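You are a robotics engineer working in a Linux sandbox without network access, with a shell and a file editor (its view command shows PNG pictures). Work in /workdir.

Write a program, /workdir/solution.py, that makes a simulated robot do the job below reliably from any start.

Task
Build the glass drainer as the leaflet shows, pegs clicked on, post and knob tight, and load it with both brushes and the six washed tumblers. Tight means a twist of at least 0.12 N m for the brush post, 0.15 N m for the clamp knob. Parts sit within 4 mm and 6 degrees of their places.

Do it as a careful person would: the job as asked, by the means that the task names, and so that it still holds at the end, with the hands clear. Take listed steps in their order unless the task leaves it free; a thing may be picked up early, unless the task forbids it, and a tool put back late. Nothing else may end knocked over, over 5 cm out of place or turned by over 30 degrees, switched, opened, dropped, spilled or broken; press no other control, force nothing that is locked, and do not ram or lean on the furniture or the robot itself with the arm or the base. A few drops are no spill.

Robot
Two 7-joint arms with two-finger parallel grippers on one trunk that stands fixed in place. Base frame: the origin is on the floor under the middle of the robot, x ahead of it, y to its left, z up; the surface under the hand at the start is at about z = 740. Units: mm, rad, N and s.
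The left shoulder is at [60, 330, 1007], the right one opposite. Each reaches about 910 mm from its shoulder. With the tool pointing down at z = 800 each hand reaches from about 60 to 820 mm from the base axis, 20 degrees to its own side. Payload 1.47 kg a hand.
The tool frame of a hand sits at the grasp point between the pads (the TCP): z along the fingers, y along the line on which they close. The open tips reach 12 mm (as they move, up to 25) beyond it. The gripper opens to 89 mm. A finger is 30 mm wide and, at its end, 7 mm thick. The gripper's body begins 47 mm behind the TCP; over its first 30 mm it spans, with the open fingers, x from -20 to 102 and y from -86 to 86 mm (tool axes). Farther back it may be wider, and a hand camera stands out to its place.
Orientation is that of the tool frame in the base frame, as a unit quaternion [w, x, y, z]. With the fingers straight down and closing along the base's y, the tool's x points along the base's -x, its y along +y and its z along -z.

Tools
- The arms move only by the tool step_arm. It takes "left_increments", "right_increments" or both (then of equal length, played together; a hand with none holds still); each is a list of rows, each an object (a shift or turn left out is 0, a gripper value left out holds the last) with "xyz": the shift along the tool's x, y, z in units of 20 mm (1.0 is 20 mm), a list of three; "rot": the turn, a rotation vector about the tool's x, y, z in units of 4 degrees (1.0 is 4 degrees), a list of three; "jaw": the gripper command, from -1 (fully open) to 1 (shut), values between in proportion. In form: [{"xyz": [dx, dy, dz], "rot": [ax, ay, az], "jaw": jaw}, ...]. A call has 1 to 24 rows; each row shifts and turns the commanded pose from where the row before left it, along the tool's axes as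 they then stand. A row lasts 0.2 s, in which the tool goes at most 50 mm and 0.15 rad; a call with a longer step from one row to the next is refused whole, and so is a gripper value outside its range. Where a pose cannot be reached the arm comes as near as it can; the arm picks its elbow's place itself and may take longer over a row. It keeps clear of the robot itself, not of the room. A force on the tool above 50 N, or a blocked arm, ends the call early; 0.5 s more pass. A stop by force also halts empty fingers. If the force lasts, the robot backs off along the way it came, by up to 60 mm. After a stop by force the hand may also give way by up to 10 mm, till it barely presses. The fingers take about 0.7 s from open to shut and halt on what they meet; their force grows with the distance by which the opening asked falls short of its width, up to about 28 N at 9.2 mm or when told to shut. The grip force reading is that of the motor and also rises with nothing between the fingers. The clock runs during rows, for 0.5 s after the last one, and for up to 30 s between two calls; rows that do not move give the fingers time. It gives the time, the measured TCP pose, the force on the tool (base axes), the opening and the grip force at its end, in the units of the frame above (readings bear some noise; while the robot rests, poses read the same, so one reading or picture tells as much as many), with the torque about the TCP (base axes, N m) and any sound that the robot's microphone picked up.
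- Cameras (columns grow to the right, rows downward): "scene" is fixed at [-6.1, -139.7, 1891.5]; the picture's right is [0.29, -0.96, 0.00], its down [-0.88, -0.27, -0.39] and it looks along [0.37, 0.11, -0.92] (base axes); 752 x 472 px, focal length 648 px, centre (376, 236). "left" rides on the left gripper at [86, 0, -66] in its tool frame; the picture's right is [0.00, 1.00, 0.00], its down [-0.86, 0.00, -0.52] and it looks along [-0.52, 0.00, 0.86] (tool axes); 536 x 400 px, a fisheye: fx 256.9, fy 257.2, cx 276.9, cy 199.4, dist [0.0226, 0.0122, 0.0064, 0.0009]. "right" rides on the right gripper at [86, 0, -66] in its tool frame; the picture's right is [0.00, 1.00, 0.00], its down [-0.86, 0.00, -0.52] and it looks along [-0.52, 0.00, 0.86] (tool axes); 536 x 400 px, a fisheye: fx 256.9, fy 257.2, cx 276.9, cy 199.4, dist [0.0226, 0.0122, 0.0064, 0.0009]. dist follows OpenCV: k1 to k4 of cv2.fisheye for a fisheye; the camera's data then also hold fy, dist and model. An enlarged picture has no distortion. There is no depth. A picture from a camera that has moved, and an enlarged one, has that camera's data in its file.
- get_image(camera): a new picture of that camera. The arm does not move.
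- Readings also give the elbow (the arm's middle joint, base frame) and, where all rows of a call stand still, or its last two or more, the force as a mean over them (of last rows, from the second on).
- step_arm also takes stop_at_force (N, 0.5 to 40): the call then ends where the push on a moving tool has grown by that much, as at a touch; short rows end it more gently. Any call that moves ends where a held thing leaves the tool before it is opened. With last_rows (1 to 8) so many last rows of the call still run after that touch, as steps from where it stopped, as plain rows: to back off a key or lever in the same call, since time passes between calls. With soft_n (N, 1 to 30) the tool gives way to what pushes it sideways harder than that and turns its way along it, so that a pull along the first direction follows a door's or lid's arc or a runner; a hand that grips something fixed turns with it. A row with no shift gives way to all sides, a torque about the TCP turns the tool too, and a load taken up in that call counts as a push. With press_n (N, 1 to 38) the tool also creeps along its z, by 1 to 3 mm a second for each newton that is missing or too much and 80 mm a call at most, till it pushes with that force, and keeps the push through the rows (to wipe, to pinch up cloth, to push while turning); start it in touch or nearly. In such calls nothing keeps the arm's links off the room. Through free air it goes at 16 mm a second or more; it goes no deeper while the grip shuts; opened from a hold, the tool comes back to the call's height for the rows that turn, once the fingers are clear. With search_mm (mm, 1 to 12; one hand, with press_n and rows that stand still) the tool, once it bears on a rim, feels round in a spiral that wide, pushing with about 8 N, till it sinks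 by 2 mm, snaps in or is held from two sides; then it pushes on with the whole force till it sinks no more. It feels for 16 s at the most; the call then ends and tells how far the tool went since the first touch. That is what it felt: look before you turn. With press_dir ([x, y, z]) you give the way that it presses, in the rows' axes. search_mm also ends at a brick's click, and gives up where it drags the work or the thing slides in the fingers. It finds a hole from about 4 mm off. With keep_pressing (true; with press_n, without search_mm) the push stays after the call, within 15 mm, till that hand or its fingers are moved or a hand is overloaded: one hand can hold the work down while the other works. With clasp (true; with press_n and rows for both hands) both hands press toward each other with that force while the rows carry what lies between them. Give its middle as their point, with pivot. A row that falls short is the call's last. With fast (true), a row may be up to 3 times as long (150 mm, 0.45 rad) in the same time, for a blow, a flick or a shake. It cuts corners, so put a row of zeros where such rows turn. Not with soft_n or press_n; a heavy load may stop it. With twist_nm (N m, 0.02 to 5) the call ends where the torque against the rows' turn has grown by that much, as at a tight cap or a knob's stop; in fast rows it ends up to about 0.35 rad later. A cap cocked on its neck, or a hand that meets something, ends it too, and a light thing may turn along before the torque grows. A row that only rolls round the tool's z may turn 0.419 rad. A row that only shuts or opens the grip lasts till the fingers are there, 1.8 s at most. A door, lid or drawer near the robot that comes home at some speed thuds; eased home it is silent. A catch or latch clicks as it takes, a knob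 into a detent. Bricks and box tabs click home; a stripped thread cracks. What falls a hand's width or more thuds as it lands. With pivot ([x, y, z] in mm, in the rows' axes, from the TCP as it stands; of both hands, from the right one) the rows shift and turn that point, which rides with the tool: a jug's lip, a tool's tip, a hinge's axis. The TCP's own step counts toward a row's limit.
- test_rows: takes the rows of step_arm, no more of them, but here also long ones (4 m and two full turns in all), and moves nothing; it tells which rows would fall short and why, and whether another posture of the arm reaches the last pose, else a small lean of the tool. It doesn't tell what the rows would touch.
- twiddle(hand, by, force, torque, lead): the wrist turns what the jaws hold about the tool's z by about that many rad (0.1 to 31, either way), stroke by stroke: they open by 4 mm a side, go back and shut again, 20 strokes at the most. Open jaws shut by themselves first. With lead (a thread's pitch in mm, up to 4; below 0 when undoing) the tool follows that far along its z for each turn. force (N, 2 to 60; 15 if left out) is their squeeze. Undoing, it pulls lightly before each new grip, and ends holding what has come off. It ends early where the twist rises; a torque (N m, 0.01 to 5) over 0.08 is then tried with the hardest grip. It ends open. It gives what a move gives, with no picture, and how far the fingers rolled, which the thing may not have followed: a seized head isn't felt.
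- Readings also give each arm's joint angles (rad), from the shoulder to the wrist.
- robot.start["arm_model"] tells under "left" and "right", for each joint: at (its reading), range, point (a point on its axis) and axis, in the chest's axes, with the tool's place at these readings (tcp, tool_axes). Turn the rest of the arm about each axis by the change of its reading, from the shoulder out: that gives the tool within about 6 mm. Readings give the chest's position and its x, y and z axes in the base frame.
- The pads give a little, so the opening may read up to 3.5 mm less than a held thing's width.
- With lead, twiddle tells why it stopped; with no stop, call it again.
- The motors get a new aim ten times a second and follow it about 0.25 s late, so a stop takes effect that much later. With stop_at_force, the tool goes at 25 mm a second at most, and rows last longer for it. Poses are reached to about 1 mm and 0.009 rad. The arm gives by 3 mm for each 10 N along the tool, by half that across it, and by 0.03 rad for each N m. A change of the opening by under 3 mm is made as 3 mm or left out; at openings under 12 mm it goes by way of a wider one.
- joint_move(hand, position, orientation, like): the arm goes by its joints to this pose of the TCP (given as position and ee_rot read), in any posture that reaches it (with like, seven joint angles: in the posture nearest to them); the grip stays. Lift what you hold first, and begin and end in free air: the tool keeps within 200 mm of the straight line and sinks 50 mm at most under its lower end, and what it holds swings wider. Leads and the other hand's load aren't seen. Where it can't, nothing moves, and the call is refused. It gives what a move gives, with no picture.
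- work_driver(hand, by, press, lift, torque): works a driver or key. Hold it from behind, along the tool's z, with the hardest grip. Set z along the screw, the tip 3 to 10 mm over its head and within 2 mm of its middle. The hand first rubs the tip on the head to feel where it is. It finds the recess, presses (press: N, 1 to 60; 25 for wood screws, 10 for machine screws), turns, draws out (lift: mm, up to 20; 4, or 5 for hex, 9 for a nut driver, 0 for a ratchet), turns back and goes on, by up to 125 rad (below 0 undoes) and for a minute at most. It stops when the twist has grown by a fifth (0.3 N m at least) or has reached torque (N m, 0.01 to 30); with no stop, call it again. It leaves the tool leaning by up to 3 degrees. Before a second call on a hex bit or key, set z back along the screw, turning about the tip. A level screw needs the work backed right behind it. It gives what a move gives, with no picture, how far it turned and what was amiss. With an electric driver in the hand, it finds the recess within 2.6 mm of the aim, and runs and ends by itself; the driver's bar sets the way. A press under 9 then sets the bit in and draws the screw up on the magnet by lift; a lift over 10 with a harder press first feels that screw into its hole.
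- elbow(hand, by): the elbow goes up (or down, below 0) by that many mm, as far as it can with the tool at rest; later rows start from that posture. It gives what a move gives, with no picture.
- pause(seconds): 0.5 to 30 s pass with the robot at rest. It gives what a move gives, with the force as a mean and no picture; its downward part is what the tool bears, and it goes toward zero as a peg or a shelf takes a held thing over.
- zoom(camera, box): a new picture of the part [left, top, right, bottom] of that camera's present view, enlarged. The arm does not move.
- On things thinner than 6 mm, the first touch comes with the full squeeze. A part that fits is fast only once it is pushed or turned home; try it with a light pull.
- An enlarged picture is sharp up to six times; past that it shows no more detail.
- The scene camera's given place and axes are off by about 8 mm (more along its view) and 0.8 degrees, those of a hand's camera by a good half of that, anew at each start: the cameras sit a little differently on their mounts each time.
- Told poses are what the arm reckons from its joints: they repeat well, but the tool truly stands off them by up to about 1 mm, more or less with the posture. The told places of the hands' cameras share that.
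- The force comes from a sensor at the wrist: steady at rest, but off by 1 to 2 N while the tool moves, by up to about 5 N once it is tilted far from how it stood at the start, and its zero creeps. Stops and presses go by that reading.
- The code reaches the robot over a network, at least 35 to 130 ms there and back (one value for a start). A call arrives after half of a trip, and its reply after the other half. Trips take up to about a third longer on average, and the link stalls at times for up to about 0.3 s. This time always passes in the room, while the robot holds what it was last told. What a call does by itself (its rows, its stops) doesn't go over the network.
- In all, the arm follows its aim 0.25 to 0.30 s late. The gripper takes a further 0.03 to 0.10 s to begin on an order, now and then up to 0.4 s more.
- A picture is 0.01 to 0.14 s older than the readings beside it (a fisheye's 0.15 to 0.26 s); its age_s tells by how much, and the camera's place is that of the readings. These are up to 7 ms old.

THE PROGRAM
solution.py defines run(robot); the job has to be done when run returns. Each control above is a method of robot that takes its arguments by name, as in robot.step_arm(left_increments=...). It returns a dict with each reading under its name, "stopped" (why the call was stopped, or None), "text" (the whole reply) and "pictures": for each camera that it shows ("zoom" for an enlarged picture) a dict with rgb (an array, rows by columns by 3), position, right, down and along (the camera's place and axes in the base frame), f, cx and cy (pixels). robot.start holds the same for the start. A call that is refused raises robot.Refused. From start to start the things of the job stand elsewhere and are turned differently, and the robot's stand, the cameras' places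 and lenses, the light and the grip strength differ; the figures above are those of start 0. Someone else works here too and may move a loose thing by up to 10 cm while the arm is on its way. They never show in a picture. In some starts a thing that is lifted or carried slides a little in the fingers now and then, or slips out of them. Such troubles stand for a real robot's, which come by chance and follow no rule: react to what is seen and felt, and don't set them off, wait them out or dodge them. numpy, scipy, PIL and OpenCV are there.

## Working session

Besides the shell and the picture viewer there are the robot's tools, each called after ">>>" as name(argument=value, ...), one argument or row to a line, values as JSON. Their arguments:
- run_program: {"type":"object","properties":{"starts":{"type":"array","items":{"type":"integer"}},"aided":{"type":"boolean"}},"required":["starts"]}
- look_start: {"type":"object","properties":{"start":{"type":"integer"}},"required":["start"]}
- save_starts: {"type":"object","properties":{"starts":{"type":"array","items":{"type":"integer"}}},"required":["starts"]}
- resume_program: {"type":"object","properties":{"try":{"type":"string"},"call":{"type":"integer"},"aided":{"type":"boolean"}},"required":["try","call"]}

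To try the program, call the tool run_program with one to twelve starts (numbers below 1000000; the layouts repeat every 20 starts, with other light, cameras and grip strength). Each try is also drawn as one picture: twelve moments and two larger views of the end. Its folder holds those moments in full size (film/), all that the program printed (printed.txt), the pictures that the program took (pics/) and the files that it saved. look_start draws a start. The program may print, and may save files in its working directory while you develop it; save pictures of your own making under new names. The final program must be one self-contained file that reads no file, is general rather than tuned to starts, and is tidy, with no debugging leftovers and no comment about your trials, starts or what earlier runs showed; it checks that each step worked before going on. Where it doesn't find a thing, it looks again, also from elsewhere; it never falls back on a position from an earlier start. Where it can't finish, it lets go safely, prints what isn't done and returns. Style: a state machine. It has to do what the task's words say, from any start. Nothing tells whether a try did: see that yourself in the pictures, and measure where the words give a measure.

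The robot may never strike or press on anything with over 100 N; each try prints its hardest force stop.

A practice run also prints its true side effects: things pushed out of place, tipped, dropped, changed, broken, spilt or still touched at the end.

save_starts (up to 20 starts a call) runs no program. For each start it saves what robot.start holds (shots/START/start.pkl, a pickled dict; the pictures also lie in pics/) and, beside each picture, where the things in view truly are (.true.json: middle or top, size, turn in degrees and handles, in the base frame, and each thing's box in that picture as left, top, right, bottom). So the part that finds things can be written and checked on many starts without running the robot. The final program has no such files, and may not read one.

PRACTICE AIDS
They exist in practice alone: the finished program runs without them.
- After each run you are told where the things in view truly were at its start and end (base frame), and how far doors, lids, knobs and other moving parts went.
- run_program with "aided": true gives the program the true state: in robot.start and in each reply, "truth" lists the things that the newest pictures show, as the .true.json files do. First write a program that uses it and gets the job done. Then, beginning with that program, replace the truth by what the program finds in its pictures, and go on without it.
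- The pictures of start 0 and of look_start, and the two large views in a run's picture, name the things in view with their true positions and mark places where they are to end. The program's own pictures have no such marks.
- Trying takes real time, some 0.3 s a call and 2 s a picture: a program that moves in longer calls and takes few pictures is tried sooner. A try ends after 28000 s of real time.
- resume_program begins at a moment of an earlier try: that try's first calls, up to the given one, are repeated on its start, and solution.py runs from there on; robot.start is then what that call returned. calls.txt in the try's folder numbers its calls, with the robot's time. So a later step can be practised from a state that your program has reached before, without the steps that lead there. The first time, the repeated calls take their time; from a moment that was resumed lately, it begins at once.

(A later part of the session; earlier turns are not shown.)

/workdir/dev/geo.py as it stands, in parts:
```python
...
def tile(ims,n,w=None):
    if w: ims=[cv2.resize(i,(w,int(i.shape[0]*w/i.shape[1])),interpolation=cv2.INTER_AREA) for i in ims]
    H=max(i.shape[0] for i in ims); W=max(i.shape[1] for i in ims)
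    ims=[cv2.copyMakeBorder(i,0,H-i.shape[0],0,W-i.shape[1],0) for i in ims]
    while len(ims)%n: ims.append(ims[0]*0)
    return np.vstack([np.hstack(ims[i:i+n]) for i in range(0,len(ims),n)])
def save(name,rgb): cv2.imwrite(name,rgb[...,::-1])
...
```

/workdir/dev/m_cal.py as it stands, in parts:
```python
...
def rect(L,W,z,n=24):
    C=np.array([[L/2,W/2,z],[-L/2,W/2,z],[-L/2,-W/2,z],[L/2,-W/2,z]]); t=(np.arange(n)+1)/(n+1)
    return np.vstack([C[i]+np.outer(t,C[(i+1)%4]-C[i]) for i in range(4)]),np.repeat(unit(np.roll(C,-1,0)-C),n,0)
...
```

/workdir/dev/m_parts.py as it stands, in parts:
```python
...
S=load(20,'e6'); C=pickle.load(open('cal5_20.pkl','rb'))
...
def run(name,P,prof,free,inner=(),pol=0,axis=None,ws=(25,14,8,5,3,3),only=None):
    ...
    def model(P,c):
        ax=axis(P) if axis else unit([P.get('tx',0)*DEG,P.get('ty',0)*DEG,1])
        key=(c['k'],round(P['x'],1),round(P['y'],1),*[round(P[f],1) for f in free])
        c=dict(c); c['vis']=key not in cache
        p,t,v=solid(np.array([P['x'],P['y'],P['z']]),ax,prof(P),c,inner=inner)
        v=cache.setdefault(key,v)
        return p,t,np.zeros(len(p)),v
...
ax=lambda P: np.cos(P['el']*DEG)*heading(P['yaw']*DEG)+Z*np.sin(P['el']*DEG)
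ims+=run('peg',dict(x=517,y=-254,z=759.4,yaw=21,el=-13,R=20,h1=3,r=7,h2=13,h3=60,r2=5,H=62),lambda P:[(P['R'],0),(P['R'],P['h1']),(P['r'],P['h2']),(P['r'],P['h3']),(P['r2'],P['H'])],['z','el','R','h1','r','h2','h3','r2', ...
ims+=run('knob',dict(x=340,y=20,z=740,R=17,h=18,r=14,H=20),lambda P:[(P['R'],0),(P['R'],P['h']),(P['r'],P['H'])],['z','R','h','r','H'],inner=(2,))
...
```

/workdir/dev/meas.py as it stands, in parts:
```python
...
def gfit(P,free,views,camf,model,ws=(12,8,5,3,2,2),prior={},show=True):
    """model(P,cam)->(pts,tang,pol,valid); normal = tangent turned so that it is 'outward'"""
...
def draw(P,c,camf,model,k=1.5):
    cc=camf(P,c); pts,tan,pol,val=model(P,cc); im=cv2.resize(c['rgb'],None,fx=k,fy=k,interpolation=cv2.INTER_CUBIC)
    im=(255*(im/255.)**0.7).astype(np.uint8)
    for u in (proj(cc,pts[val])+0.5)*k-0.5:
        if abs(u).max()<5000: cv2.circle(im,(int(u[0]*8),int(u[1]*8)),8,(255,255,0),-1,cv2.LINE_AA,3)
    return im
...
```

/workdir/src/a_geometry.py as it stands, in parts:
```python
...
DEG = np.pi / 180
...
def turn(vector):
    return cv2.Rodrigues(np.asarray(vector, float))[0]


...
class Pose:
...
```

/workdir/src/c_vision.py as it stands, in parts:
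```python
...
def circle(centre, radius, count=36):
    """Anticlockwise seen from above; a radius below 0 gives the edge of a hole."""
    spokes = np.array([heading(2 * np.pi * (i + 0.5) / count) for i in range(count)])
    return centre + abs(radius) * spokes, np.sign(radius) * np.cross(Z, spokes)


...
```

View /workdir/tmp/a.png

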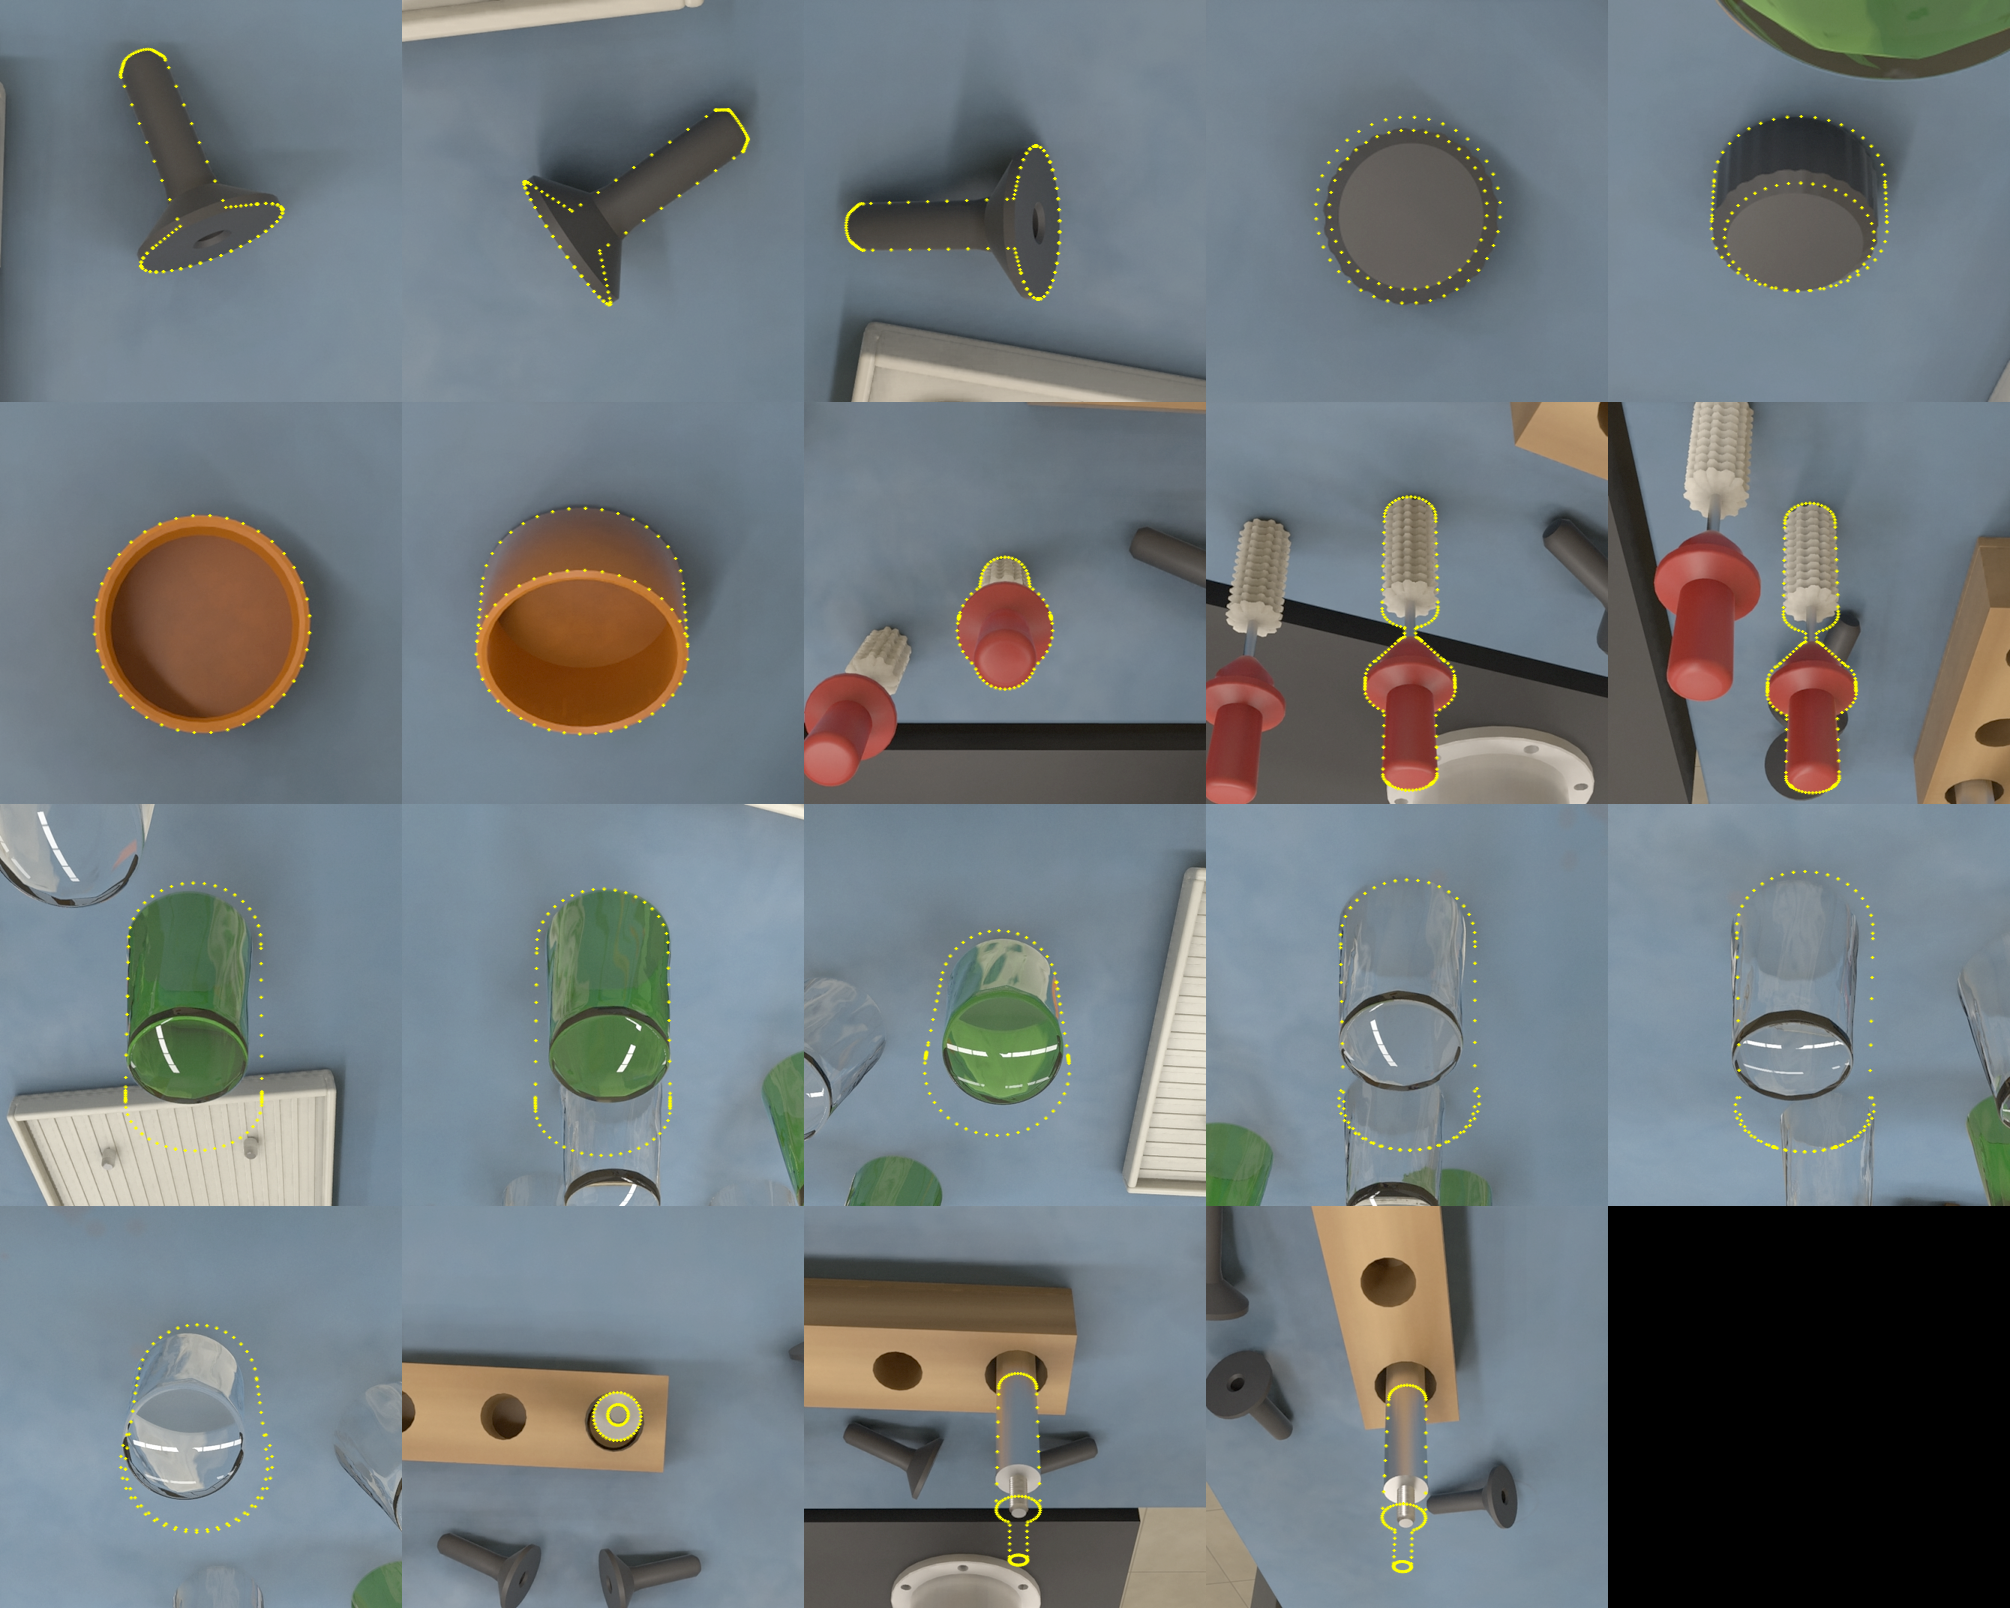

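```bash
cd /workdir/dev && python - <<'E'
s=open('m_parts.py').read()
s=s[:s.index("ims+=run('peg'")]+'''ims+=run('peg',dict(x=525,y=-252,z=760,yaw=21.8,el=-14,R=20,h1=2.5,r=6.7,h2=11,h3=54,r2=4.7,H=57),lambda P:[(P['R'],0),(P['R'],P['h1']),(P['r'],P['h2']),(P['r'],P['h3']),(P['r2'],P['H'])],['z','el','R','h1','r','h2','h3','r2','H'],axis=ax,ws=(10,8,6,5,3,3))[:3]
ims+=run('knob',dict(x=340.5,y=18,z=740,R=16,h=16,r=13.3,H=18),lambda P:[(P['R'],0),(P['R'],P['h']),(P['r'],P['H'])],['R','h','r','H'],inner=(2,),ws=(14,10,6,5,3,3))
ims+=run('brush',dict(x=241.6,y=-211.4,z=740,rb=10.3,hb=45,rw=2,h1=67,r1=4,r2=11.5,h2=78,rc=15.4,hc=82,h4=86,rh=8.6,h5=119,r5=7,H=121.4),lambda P:[(P['rb'],0),(P['rb'],P['hb']),(P['rw'],P['hb']+.01),(P['rw'],P['h1']),(P['r1'],P['h1']+.01),(P['r2'],P['h2']),(P['r2'],P['hc']),(P['rc'],P['hc']+.01),(P['rc'],P['h4']),(P['rh'],P['h4']+.01),(P['rh'],P['h5']),(P['r5'],P['H'])],['rb','hb','h1','r1','r2','h2','hc','rc','h4','rh','h5','r5','H'],ws=(8,6,5,4,3,3))[1:]
for n,x,y in (('green',529,235),('clear',529,436)):
  ims+=run(n,dict(x=x,y=y,z=740,R=28,r=24,h=86,r2=22,H=89),lambda P:[(P['R'],0),(P['r'],P['h']),(P['r2'],P['H'])],['R','r','h','r2','H'])[1:]
ims+=run('post',dict(x=332,y=-368,z=790,R=10,h=66,r=4,H=84,tx=0,ty=0),lambda P:[(P['R'],0),(P['R'],P['h']),(P['r'],P['h']+.01),(P['r'],P['H'])],['R','h','r','H','tx','ty'],inner=(1,3))[1:]
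save('../tmp/a.png',tile(ims,5))
def gen(names,P,model,free,ws=(25,14,8,5,3,3),k=0.9):
    V=[S[k] for k in names]; m=lambda P,c:(lambda p,t:(Pose([P['x'],P['y'],740],turn(Z*P['yaw']*DEG))(p),t@turn(Z*P['yaw']*DEG).T,np.zeros(len(p)),np.ones(len(p),bool)))(*[np.vstack(a) for a in zip(*model(P))])
    P=gfit(P,['x','y','yaw'],V,cam,m,ws[:2],show=False); pr={f:(P[f],3) for f in free}
    P=gfit(P,['x','y','yaw']+free,V,cam,m,ws[1:],pr,show=False); print(names,{f:round(float(P[f]),2) for f in ['x','y','yaw']+free})
    return [draw(P,c,cam,m,k) for c in V]
ci=lambda x,y,z,r:circle(np.array([x,y,z]),Z,r,24)
ims=gen(['plate1','plate2'],dict(x=262,y=307,yaw=79,L=150,W=38,H=24,d=54,r=12,r0=4.5),lambda P:[rect(P['L'],P['W'],P['H'],12),ci(P['d'],0,P['H'],P['r']),ci(-P['d'],0,P['H'],P['r']),ci(0,0,P['H'],P['r0'])],['L','W','H','d','r','r0'])
ims+=gen(['block0','block1'],dict(x=332,y=-308,yaw=89,L=180,W=50,H=42,d=60,r=12,r0=14),lambda P:[rect(P['L'],P['W'],P['H'],12),ci(P['d'],0,P['H'],P['r']),ci(0,0,P['H'],P['r']),ci(-P['d'],0,P['H'],P['r0'])],['L','W','H','d','r','r0'])
def tm(P):
    o=[rect(340,184,P['H'],30)]
    for s in (1,-1): o+=[ci(P['ru'],s*P['rv'],P['rh'],P['ro']),ci(P['ru'],s*P['rv'],P['rh'],P['ri'])]
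    o+=[ci(P['pu'],0,P['ph'],P['pr'])]+[ci(P['su']+i*P['sd'],s*P['sv'],P['sh'],P['sr']) for i in range(3) for s in(1,-1)]
    return o
ims+=gen(['ring0','ring1','stud1','pstud0'],dict(x=487.9,y=-17.7,yaw=-93.25,H=18,ru=125,rv=54,rh=14,ro=25.5,ri=22.5,pu=125,ph=21,pr=3.3,su=-124,sd=81.4,sv=43,sh=22,sr=3),tm,['H','ru','rv','rh','ro','ri','pu','ph','pr','su','sv','sh','sr'],ws=(10,6,6,4,3,3))
save('../tmp/b.png',tile(ims,4))
'''
open('m_parts.py','w').write(s)
E
python m_parts.py
```

```text
peg {'x': 525.55, 'y': -252.02, 'yaw': 21.86, 'z': 760.72, 'el': -14.95, 'R': 20.88, 'h1': 3.02, 'r': 6.81, 'h2': 13.96, 'h3': 54.08, 'r2': 4.83, 'H': 56.97}
knob {'x': 340.13, 'y': 17.25, 'R': 14.88, 'h': 17.06, 'r': 13.79, 'H': 18.38}
brush {'x': 241.76, 'y': -211.47, 'rb': 10.43, 'hb': 44.73, 'h1': 66.25, 'r1': 4.41, 'r2': 10.66, 'h2': 75.18, 'hc': 83.88, 'rc': 15.42, 'h4': 86.74, 'rh': 8.7, 'h5': 120.09, 'r5': 8.06, 'H': 121.17}
green {'x': 524.63, 'y': 234.85, 'R': 29.52, 'r': 23.67, 'h': 80.46, 'r2': 22.23, 'H': 82.09}
clear {'x': 528.92, 'y': 441.51, 'R': 29.28, 'r': 23.15, 'h': 81.91, 'r2': 20.77, 'H': 88.29}
post {'x': 331.68, 'y': -368.81, 'R': 10.03, 'h': 60.74, 'r': 3.01, 'H': 79.76, 'tx': -0.09, 'ty': -0.01}
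['plate1', 'plate2'] {'x': 258.42, 'y': 303.02, 'yaw': 76.55, 'L': 147.33, 'W': 37.5, 'H': 20.05, 'd': 53.8, 'r': 12.0, 'r0': 4.69}
['block0', 'block1'] {'x': 334.38, 'y': -308.88, 'yaw': 87.4, 'L': 175.53, 'W': 51.86, 'H': 39.98, 'd': 59.91, 'r': 12.29, 'r0': 15.89}
['ring0', 'ring1', 'stud1', 'pstud0'] {'x': 488.08, 'y': -17.31, 'yaw': -93.19, 'H': 17.9, 'ru': 125.03, 'rv': 54.61, 'rh': 14.05, 'ro': 25.87, 'ri': 23.65, 'pu': 124.41, 'ph': 21.37, 'pr': 3.35, 'su': -123.72, 'sv': 43.0, 'sh': 22.39, 'sr': 2.8}
```

View /workdir/tmp/a.png

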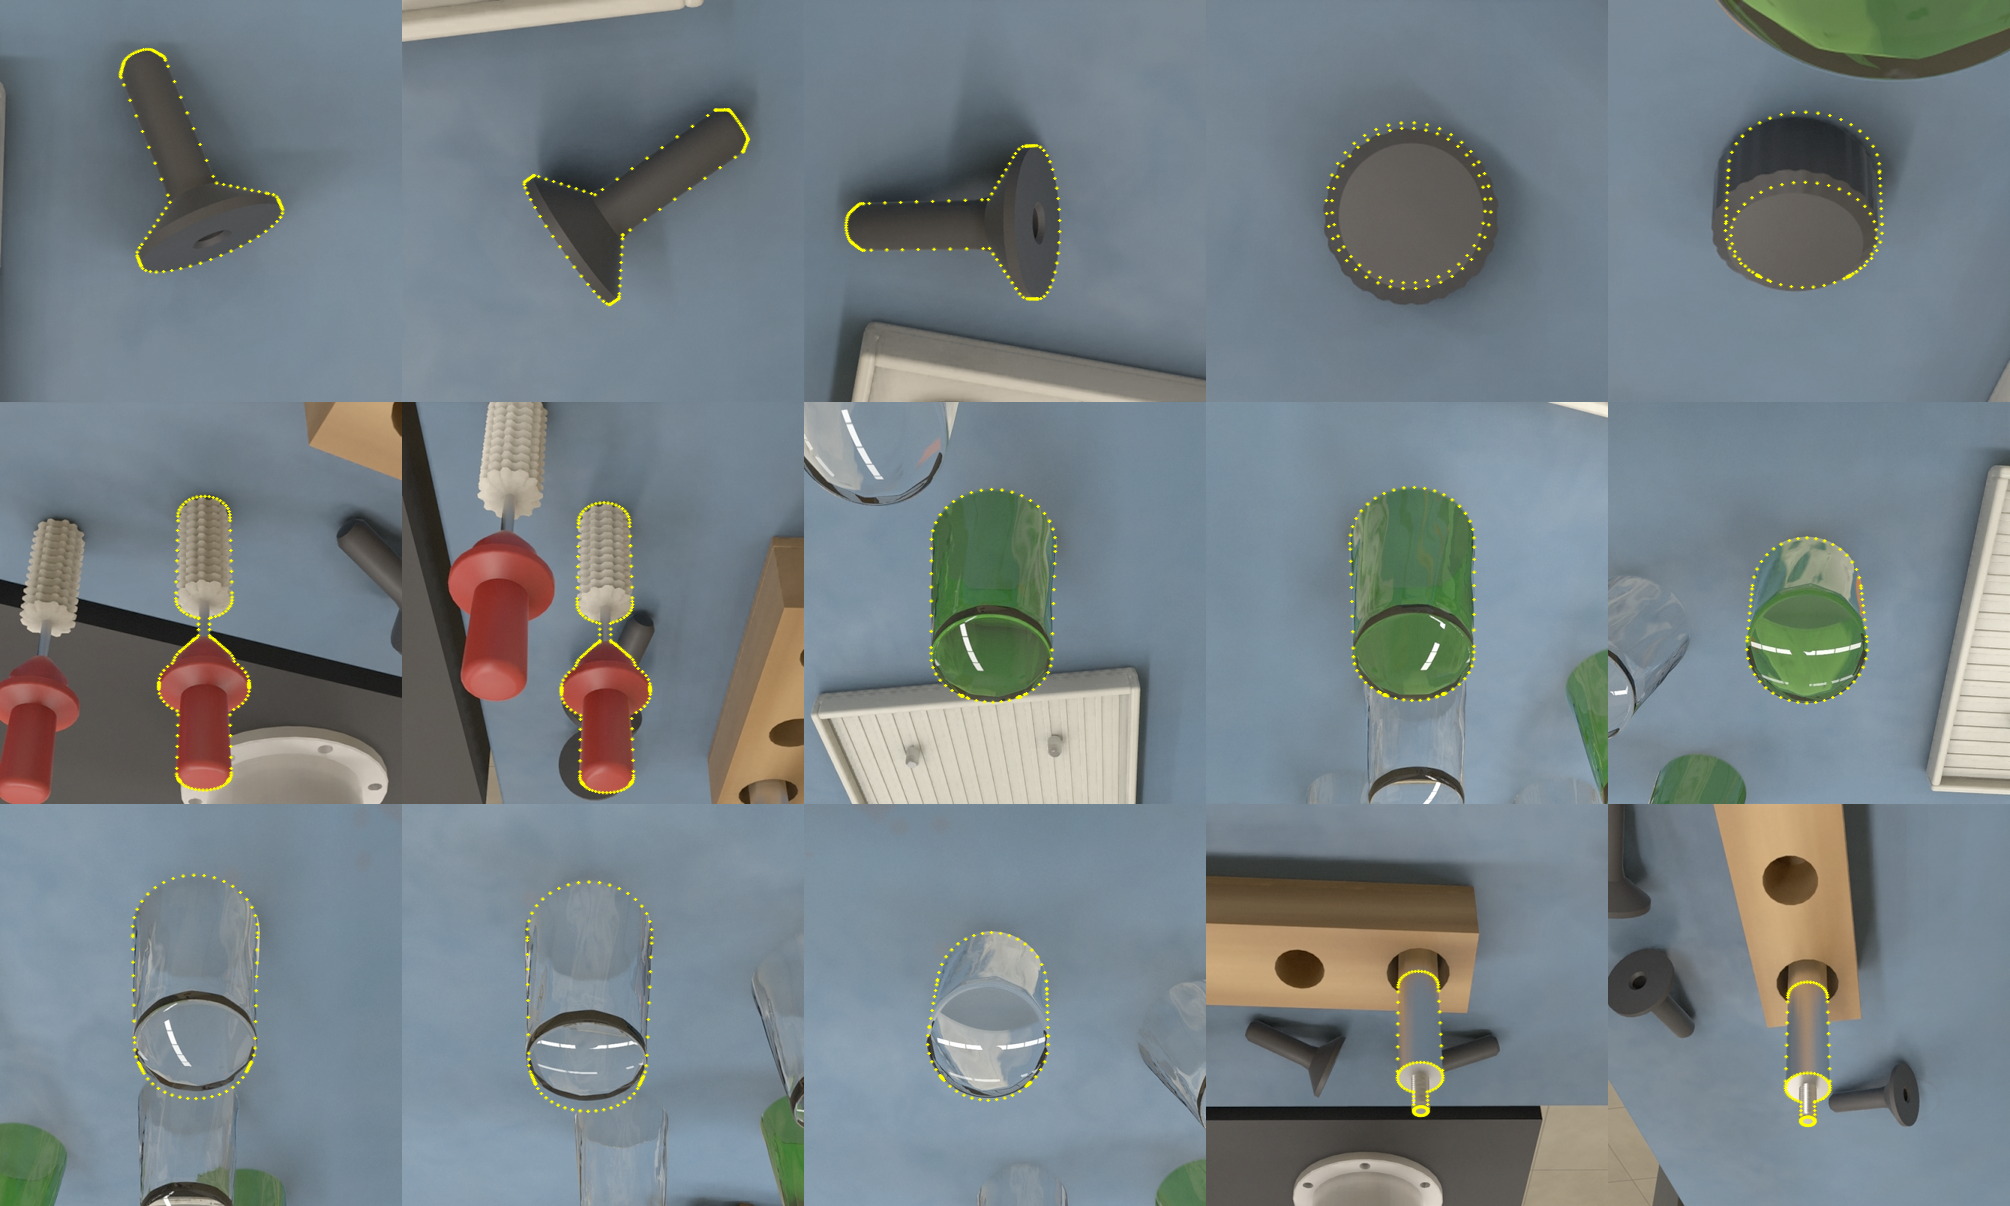

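View /workdir/tmp/b.png

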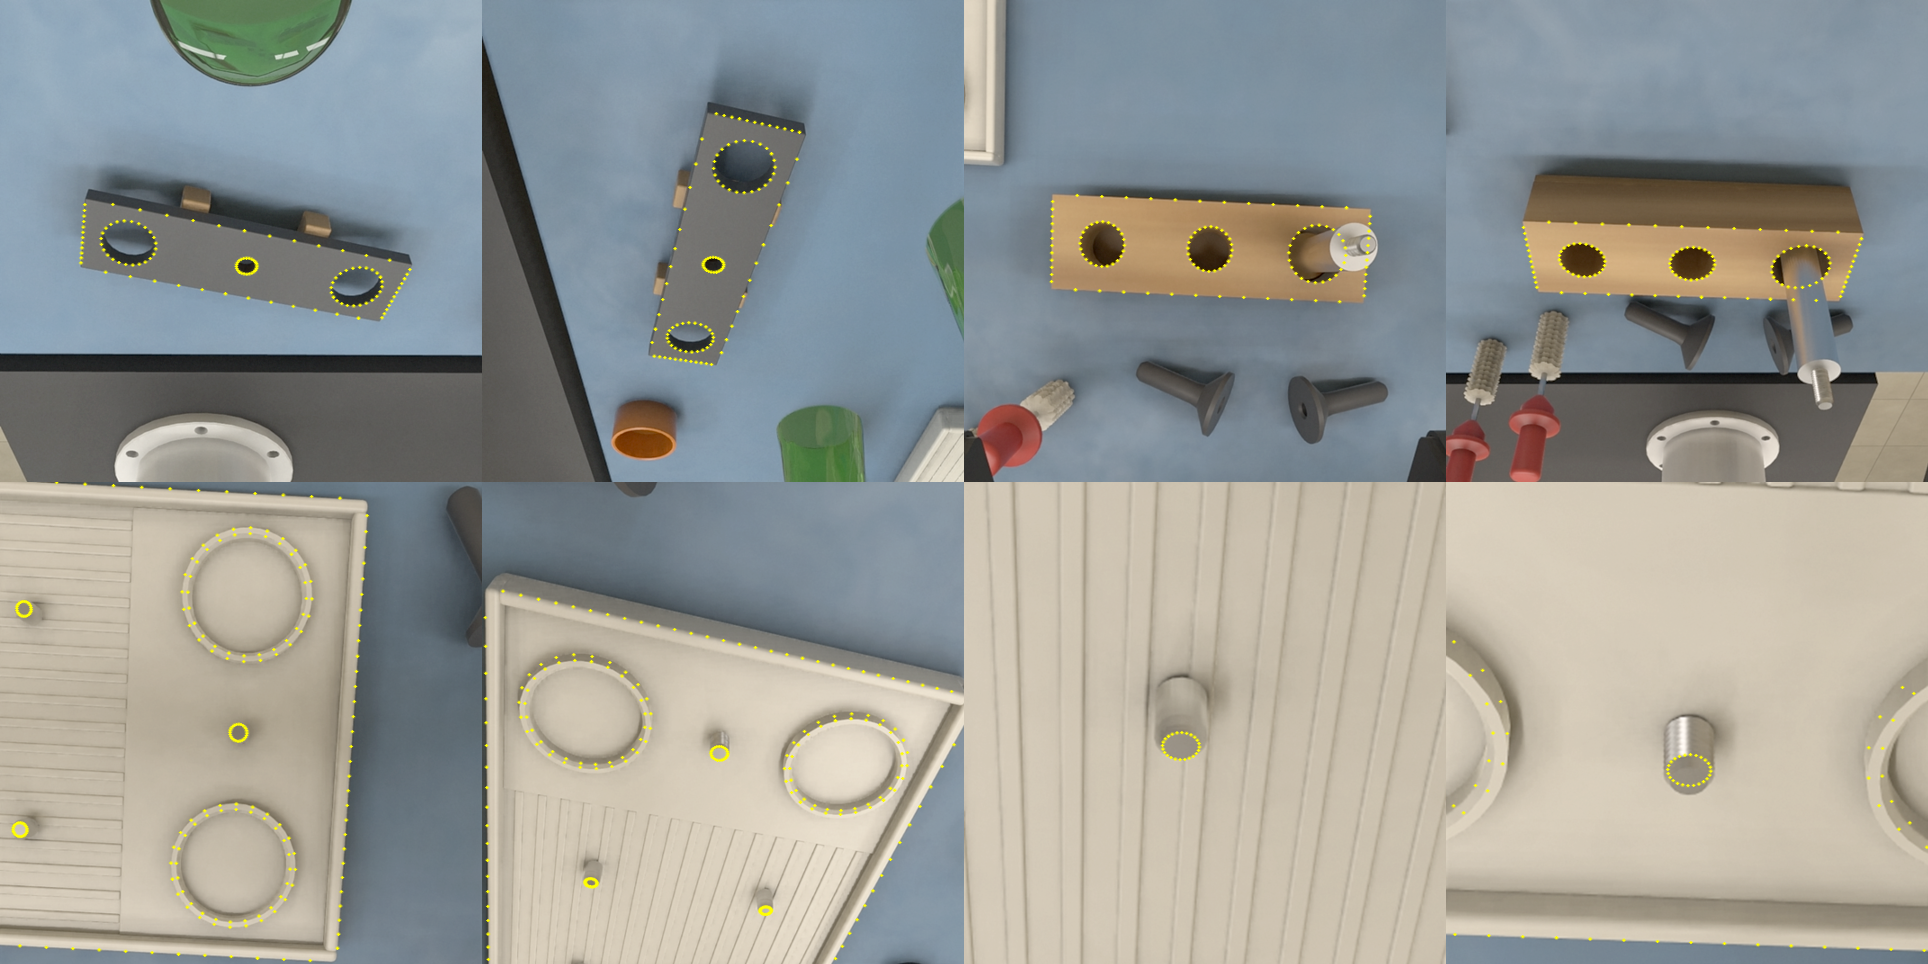

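```bash
cd /workdir; ls; wc -l src/*.py dev/*.py; cat src/a_geometry.py src/b_motion.py
```

```text
data
dev
pics
runs
shots
solution.py
src
start0
tmp
   86 src/a_geometry.py
  183 src/b_motion.py
  245 src/c_vision.py
   40 src/d_calibration.py
   42 dev/base0.py
   68 dev/base1.py
   17 dev/e1.py
   26 dev/e2.py
   21 dev/e3.py
   22 dev/e4.py
   26 dev/e5.py
   28 dev/e6.py
   42 dev/geo.py
   33 dev/kin0.py
   33 dev/lib.py
   59 dev/m_cal.py
   18 dev/m_chk.py
   37 dev/m_fing.py
   51 dev/m_parts.py
   29 dev/m_tray.py
   17 dev/m_tray2.py
   25 dev/m_tray3.py
   87 dev/meas.py
   29 dev/rec.py
   10 dev/t.py
 1274 total
from functools import cached_property

import cv2
import numpy as np
from scipy import ndimage
from scipy.spatial.transform import Rotation

DEG = np.pi / 180
X, Y, Z = np.eye(3)


# --------------------------------------------------------------------------- geometry

def unit(v):
    v = np.asarray(v, float)
    return v / np.maximum(np.linalg.norm(v, axis=-1, keepdims=True), 1e-12)


def norm(v):
    return float(np.linalg.norm(v))


def turn(vector):
    return cv2.Rodrigues(np.asarray(vector, float))[0]


def turn_vector(matrix):
    return Rotation.from_matrix(matrix).as_rotvec()


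def swing(a, b):
    """The shortest rotation vector that takes direction a to direction b."""
    axis = np.cross(a, b)
    if norm(axis) < 1e-9 and a @ b < 0:
        return np.pi * unit(np.cross(a, X if abs(a[0]) < 0.9 else Y))
    return unit(axis) * np.arctan2(norm(axis), a @ b)


def heading(angle):
    return np.array([np.cos(angle), np.sin(angle), 0.0])


def bearing(v):
    return np.arctan2(v[1], v[0])


def wrap(angle):
    return (angle + np.pi) % (2 * np.pi) - np.pi


def flat(v):
    return np.array([v[0], v[1], 0.0])


def level(v, z):
    return np.array([v[0], v[1], z])


def downward(side, pitch=0.0):
    """Tool axes with the camera on the side of that bearing; pitch swings the fingers toward the camera's side."""
    return turn(Z * side) @ np.diag([1.0, -1.0, -1.0]) @ turn(Y * pitch)


class Pose:
    def __init__(self, p=(0, 0, 0), R=np.eye(3)):
        self.p, self.R = np.array(p, float), np.array(R, float)

    def __matmul__(self, other):
        return Pose(self.p + self.R @ other.p, self.R @ other.R)

    def __call__(self, points):
        return np.asarray(points, float) @ self.R.T + self.p

    def inverse(self):
        return Pose(-self.R.T @ self.p, self.R.T)

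    def shifted(self, v):
        return Pose(self.p + v, self.R)

    def at_height(self, z):
        return Pose(level(self.p, z), self.R)

    @property
    def axis(self):
        return self.R[:, 2]


# --------------------------------------------------------------------------- arms

ROW_MM, ROW_RAD, ROWS_PER_CALL = 46.0, 0.14, 24
FULL_OPENING = 89.0


class Setback(Exception):
    """A step did not work out; the state machine looks again and retries."""


class Chain:
    """Kinematics of one arm, used to foresee what it can reach."""

    def __init__(self, model, chest):
        self.zero = np.array(model["at"])
        self.points = chest(model["point"])
        self.axes = unit(model["axis"]) @ chest.R.T
        self.tool = chest @ Pose(model["tcp"], np.array(model["tool_axes"]).T)
        self.low, self.high = np.array(model["range"]).T
        self.roll_sense = np.sign(self.axes[6] @ self.tool.axis)

    def forward(self, joints):
        R, t = np.eye(3), np.zeros(3)
        points, axes = np.empty((7, 3)), np.empty((7, 3))
        for i in range(7):
            points[i], axes[i] = R @ self.points[i] + t, R @ self.axes[i]
            R = R @ turn(self.axes[i] * (joints[i] - self.zero[i]))
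            t = points[i] - R @ self.points[i]
        return Pose(t, R) @ self.tool, points, axes

    def solve(self, joints, goal, rounds=6):
        """Least joint motion toward the goal; returns the joints and how far short they stay (mm)."""
        for i in range(rounds + 1):
            pose, points, axes = self.forward(joints)
            error = np.r_[(goal.p - pose.p) / 300, turn_vector(goal.R @ pose.R.T)]
            if i == rounds or norm(error) < 1e-3:
                break
            J = np.vstack([np.cross(axes, pose.p - points).T / 300, axes.T])
            step = J.T @ np.linalg.solve(J @ J.T + 2e-4 * np.eye(6), error)
            joints = joints + step * min(1.0, 0.6 / np.abs(step).max())
        return joints, 300 * norm(error)

    def slack(self, joints):
        """How far (rad) the posture is from a joint's end and from the stretched arm."""
        return min((joints - self.low).min(), (self.high - joints).min(), joints[3] - 0.45)

    def follow(self, joints, poses):
        """The joints at the end of a path and the least slack on it (below 0: not feasible)."""
        least, short = np.inf, 0.0
        for pose in poses:
            joints, short = self.solve(joints, pose)
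            least = min(least, self.slack(joints) if short < 20 else -1.0)
        return joints, least if short < 2 else -1.0


def line(start, goal, winding=0, step=ROW_MM, turn_step=ROW_RAD, ease=True):
    """Poses along a straight move; winding adds whole turns about the tool's own axis."""
    tilt = swing(start.axis, goal.axis)
    rest = (turn(tilt) @ start.R).T @ goal.R
    roll = np.arctan2(rest[1, 0], rest[0, 0]) + 2 * np.pi * winding
    length = max(norm(goal.p - start.p) / step, np.hypot(norm(tilt), roll) / turn_step)
    weights = np.ones(max(1, int(np.ceil(length))))
    if ease and length > 0.5:
        weights = np.r_[0.4, np.ones(max(1, int(np.ceil(length - 1.1)))), 0.5, 0.2]
    return [Pose(start.p + t * (goal.p - start.p), turn(t * tilt) @ start.R @ turn(t * roll * Z))
            for t in np.cumsum(weights) / weights.sum()]


def rows_along(start, poses):
    rows = []
    for pose in poses:
        step = start.inverse() @ pose
        rows.append({"xyz": (step.p / 20).tolist(), "rot": (turn_vector(step.R) / (4 * DEG)).tolist()})
        start = pose
    return rows


def jaw_for(opening):
    return float(np.clip(1 - 2 * opening / FULL_OPENING, -1, 1))


class Link:
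    """The line to the robot; keeps the newest readings."""

    def __init__(self, robot):
        self.robot, self.readings, self.moved = robot, robot.start, True

    def call(self, name, **arguments):
        try:
            reply = getattr(self.robot, name)(**arguments)
        except self.robot.Refused as refusal:
            raise Setback(f"{name} was refused: {refusal}")
        if "left_position" in reply:
            self.readings, self.moved = reply, name != "pause"
        return reply

    def settle(self):
        if self.moved:
            self.call("pause", seconds=0.7)


class Arm:
    def __init__(self, link, name):
        start = link.robot.start
        self.link, self.name = link, name
        self.side = 1 if name == "left" else -1
        self.chain = Chain(start["arm_model"][name], Pose(start["chest position"], np.array(start["chest axes"]).T))
        self.shoulder = self.chain.points[0]
        self.aim = self.pose

    def reading(self, key):
        return np.array(self.link.readings[f"{self.name}_{key}"], float)

    @property
    def pose(self):
        w, x, y, z = self.reading("ee_rot")
        return Pose(self.reading("position"), Rotation.from_quat([x, y, z, w]).as_matrix())

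    @property
    def joints(self):
        return self.reading("joint angles")

    @property
    def opening(self):
        return float(self.reading("width"))

    def posture(self, pose):
        """Elbow-up joints for a pose and their slack."""
        out = flat(pose.p - 200 * pose.axis - self.shoulder)
        roll = wrap(bearing(pose.R[:, 1]) + np.pi / 2 - bearing(out))
        seed = np.array([-self.side * bearing(out), (norm(out) - 400) / 330, 0, 1.9, 0, 1.2, self.side * roll])
        joints, short = self.chain.solve(seed, pose, rounds=14)
        joints[6] = wrap(joints[6])
        return joints, self.chain.slack(joints) if short < 2 else -short

    def route(self, start, joints, goal, **pace):
        """The straight move to the goal, wound the way the wrist can go: poses, end joints and slack."""
        poses = line(start, goal, **pace)
        end, slack = self.chain.follow(joints, poses)
        if abs(end[6]) > np.pi:
            poses = line(start, goal, -int(np.sign(end[6] * self.chain.roll_sense)), **pace)
            end, slack = self.chain.follow(joints, poses)
        return poses, end, slack

    def play(self, poses, opening=None, still=0, **options):
        return play_together(self.link, {self: poses}, {self: opening}, still, **options)

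    def move(self, goal, opening=None, still=0, step=ROW_MM, **options):
        return self.play(self.route(self.aim, self.joints, goal, step=step)[0], opening, still, **options)

    def grip(self, opening):
        self.link.call("step_arm", **{self.name + "_increments": [{"jaw": jaw_for(opening)}]})
        return self.opening

    def unwind(self, pose):
        """Go by the joints to the elbow-up posture."""
        x, y, z, w = Rotation.from_matrix(pose.R).as_quat()
        self.link.call("joint_move", hand=self.name, position=pose.p.tolist(), orientation=[w, x, y, z],
                       like=self.posture(pose)[0].tolist())
        self.aim = pose if norm(self.pose.p - pose.p) < 2 else self.pose


def play_together(link, paths, openings=None, still=0, **options):
    """Plays the arms' paths at once; ends at the first call that is stopped or falls short."""
    count = max(len(poses) for poses in paths.values()) + still
    paths = {arm: poses + [poses[-1] if poses else arm.aim] * (count - len(poses)) for arm, poses in paths.items()}
    for first in range(0, count, ROWS_PER_CALL):
        arguments = {}
        for arm, poses in paths.items():
            part = poses[first:first + ROWS_PER_CALL]
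            rows = rows_along(arm.aim, part)
            if openings and openings.get(arm) is not None:
                rows[0]["jaw"] = jaw_for(openings[arm])
            arguments[arm.name + "_increments"] = rows
        reply = link.call("step_arm", **arguments, **options)
        ended = bool(reply["stopped"]) or "out of reach" in reply["text"]
        for arm, poses in paths.items():
            arm.aim = arm.pose if ended or "press_n" in options else poses[first:first + ROWS_PER_CALL][-1]
        if ended:
            break
    return reply
```

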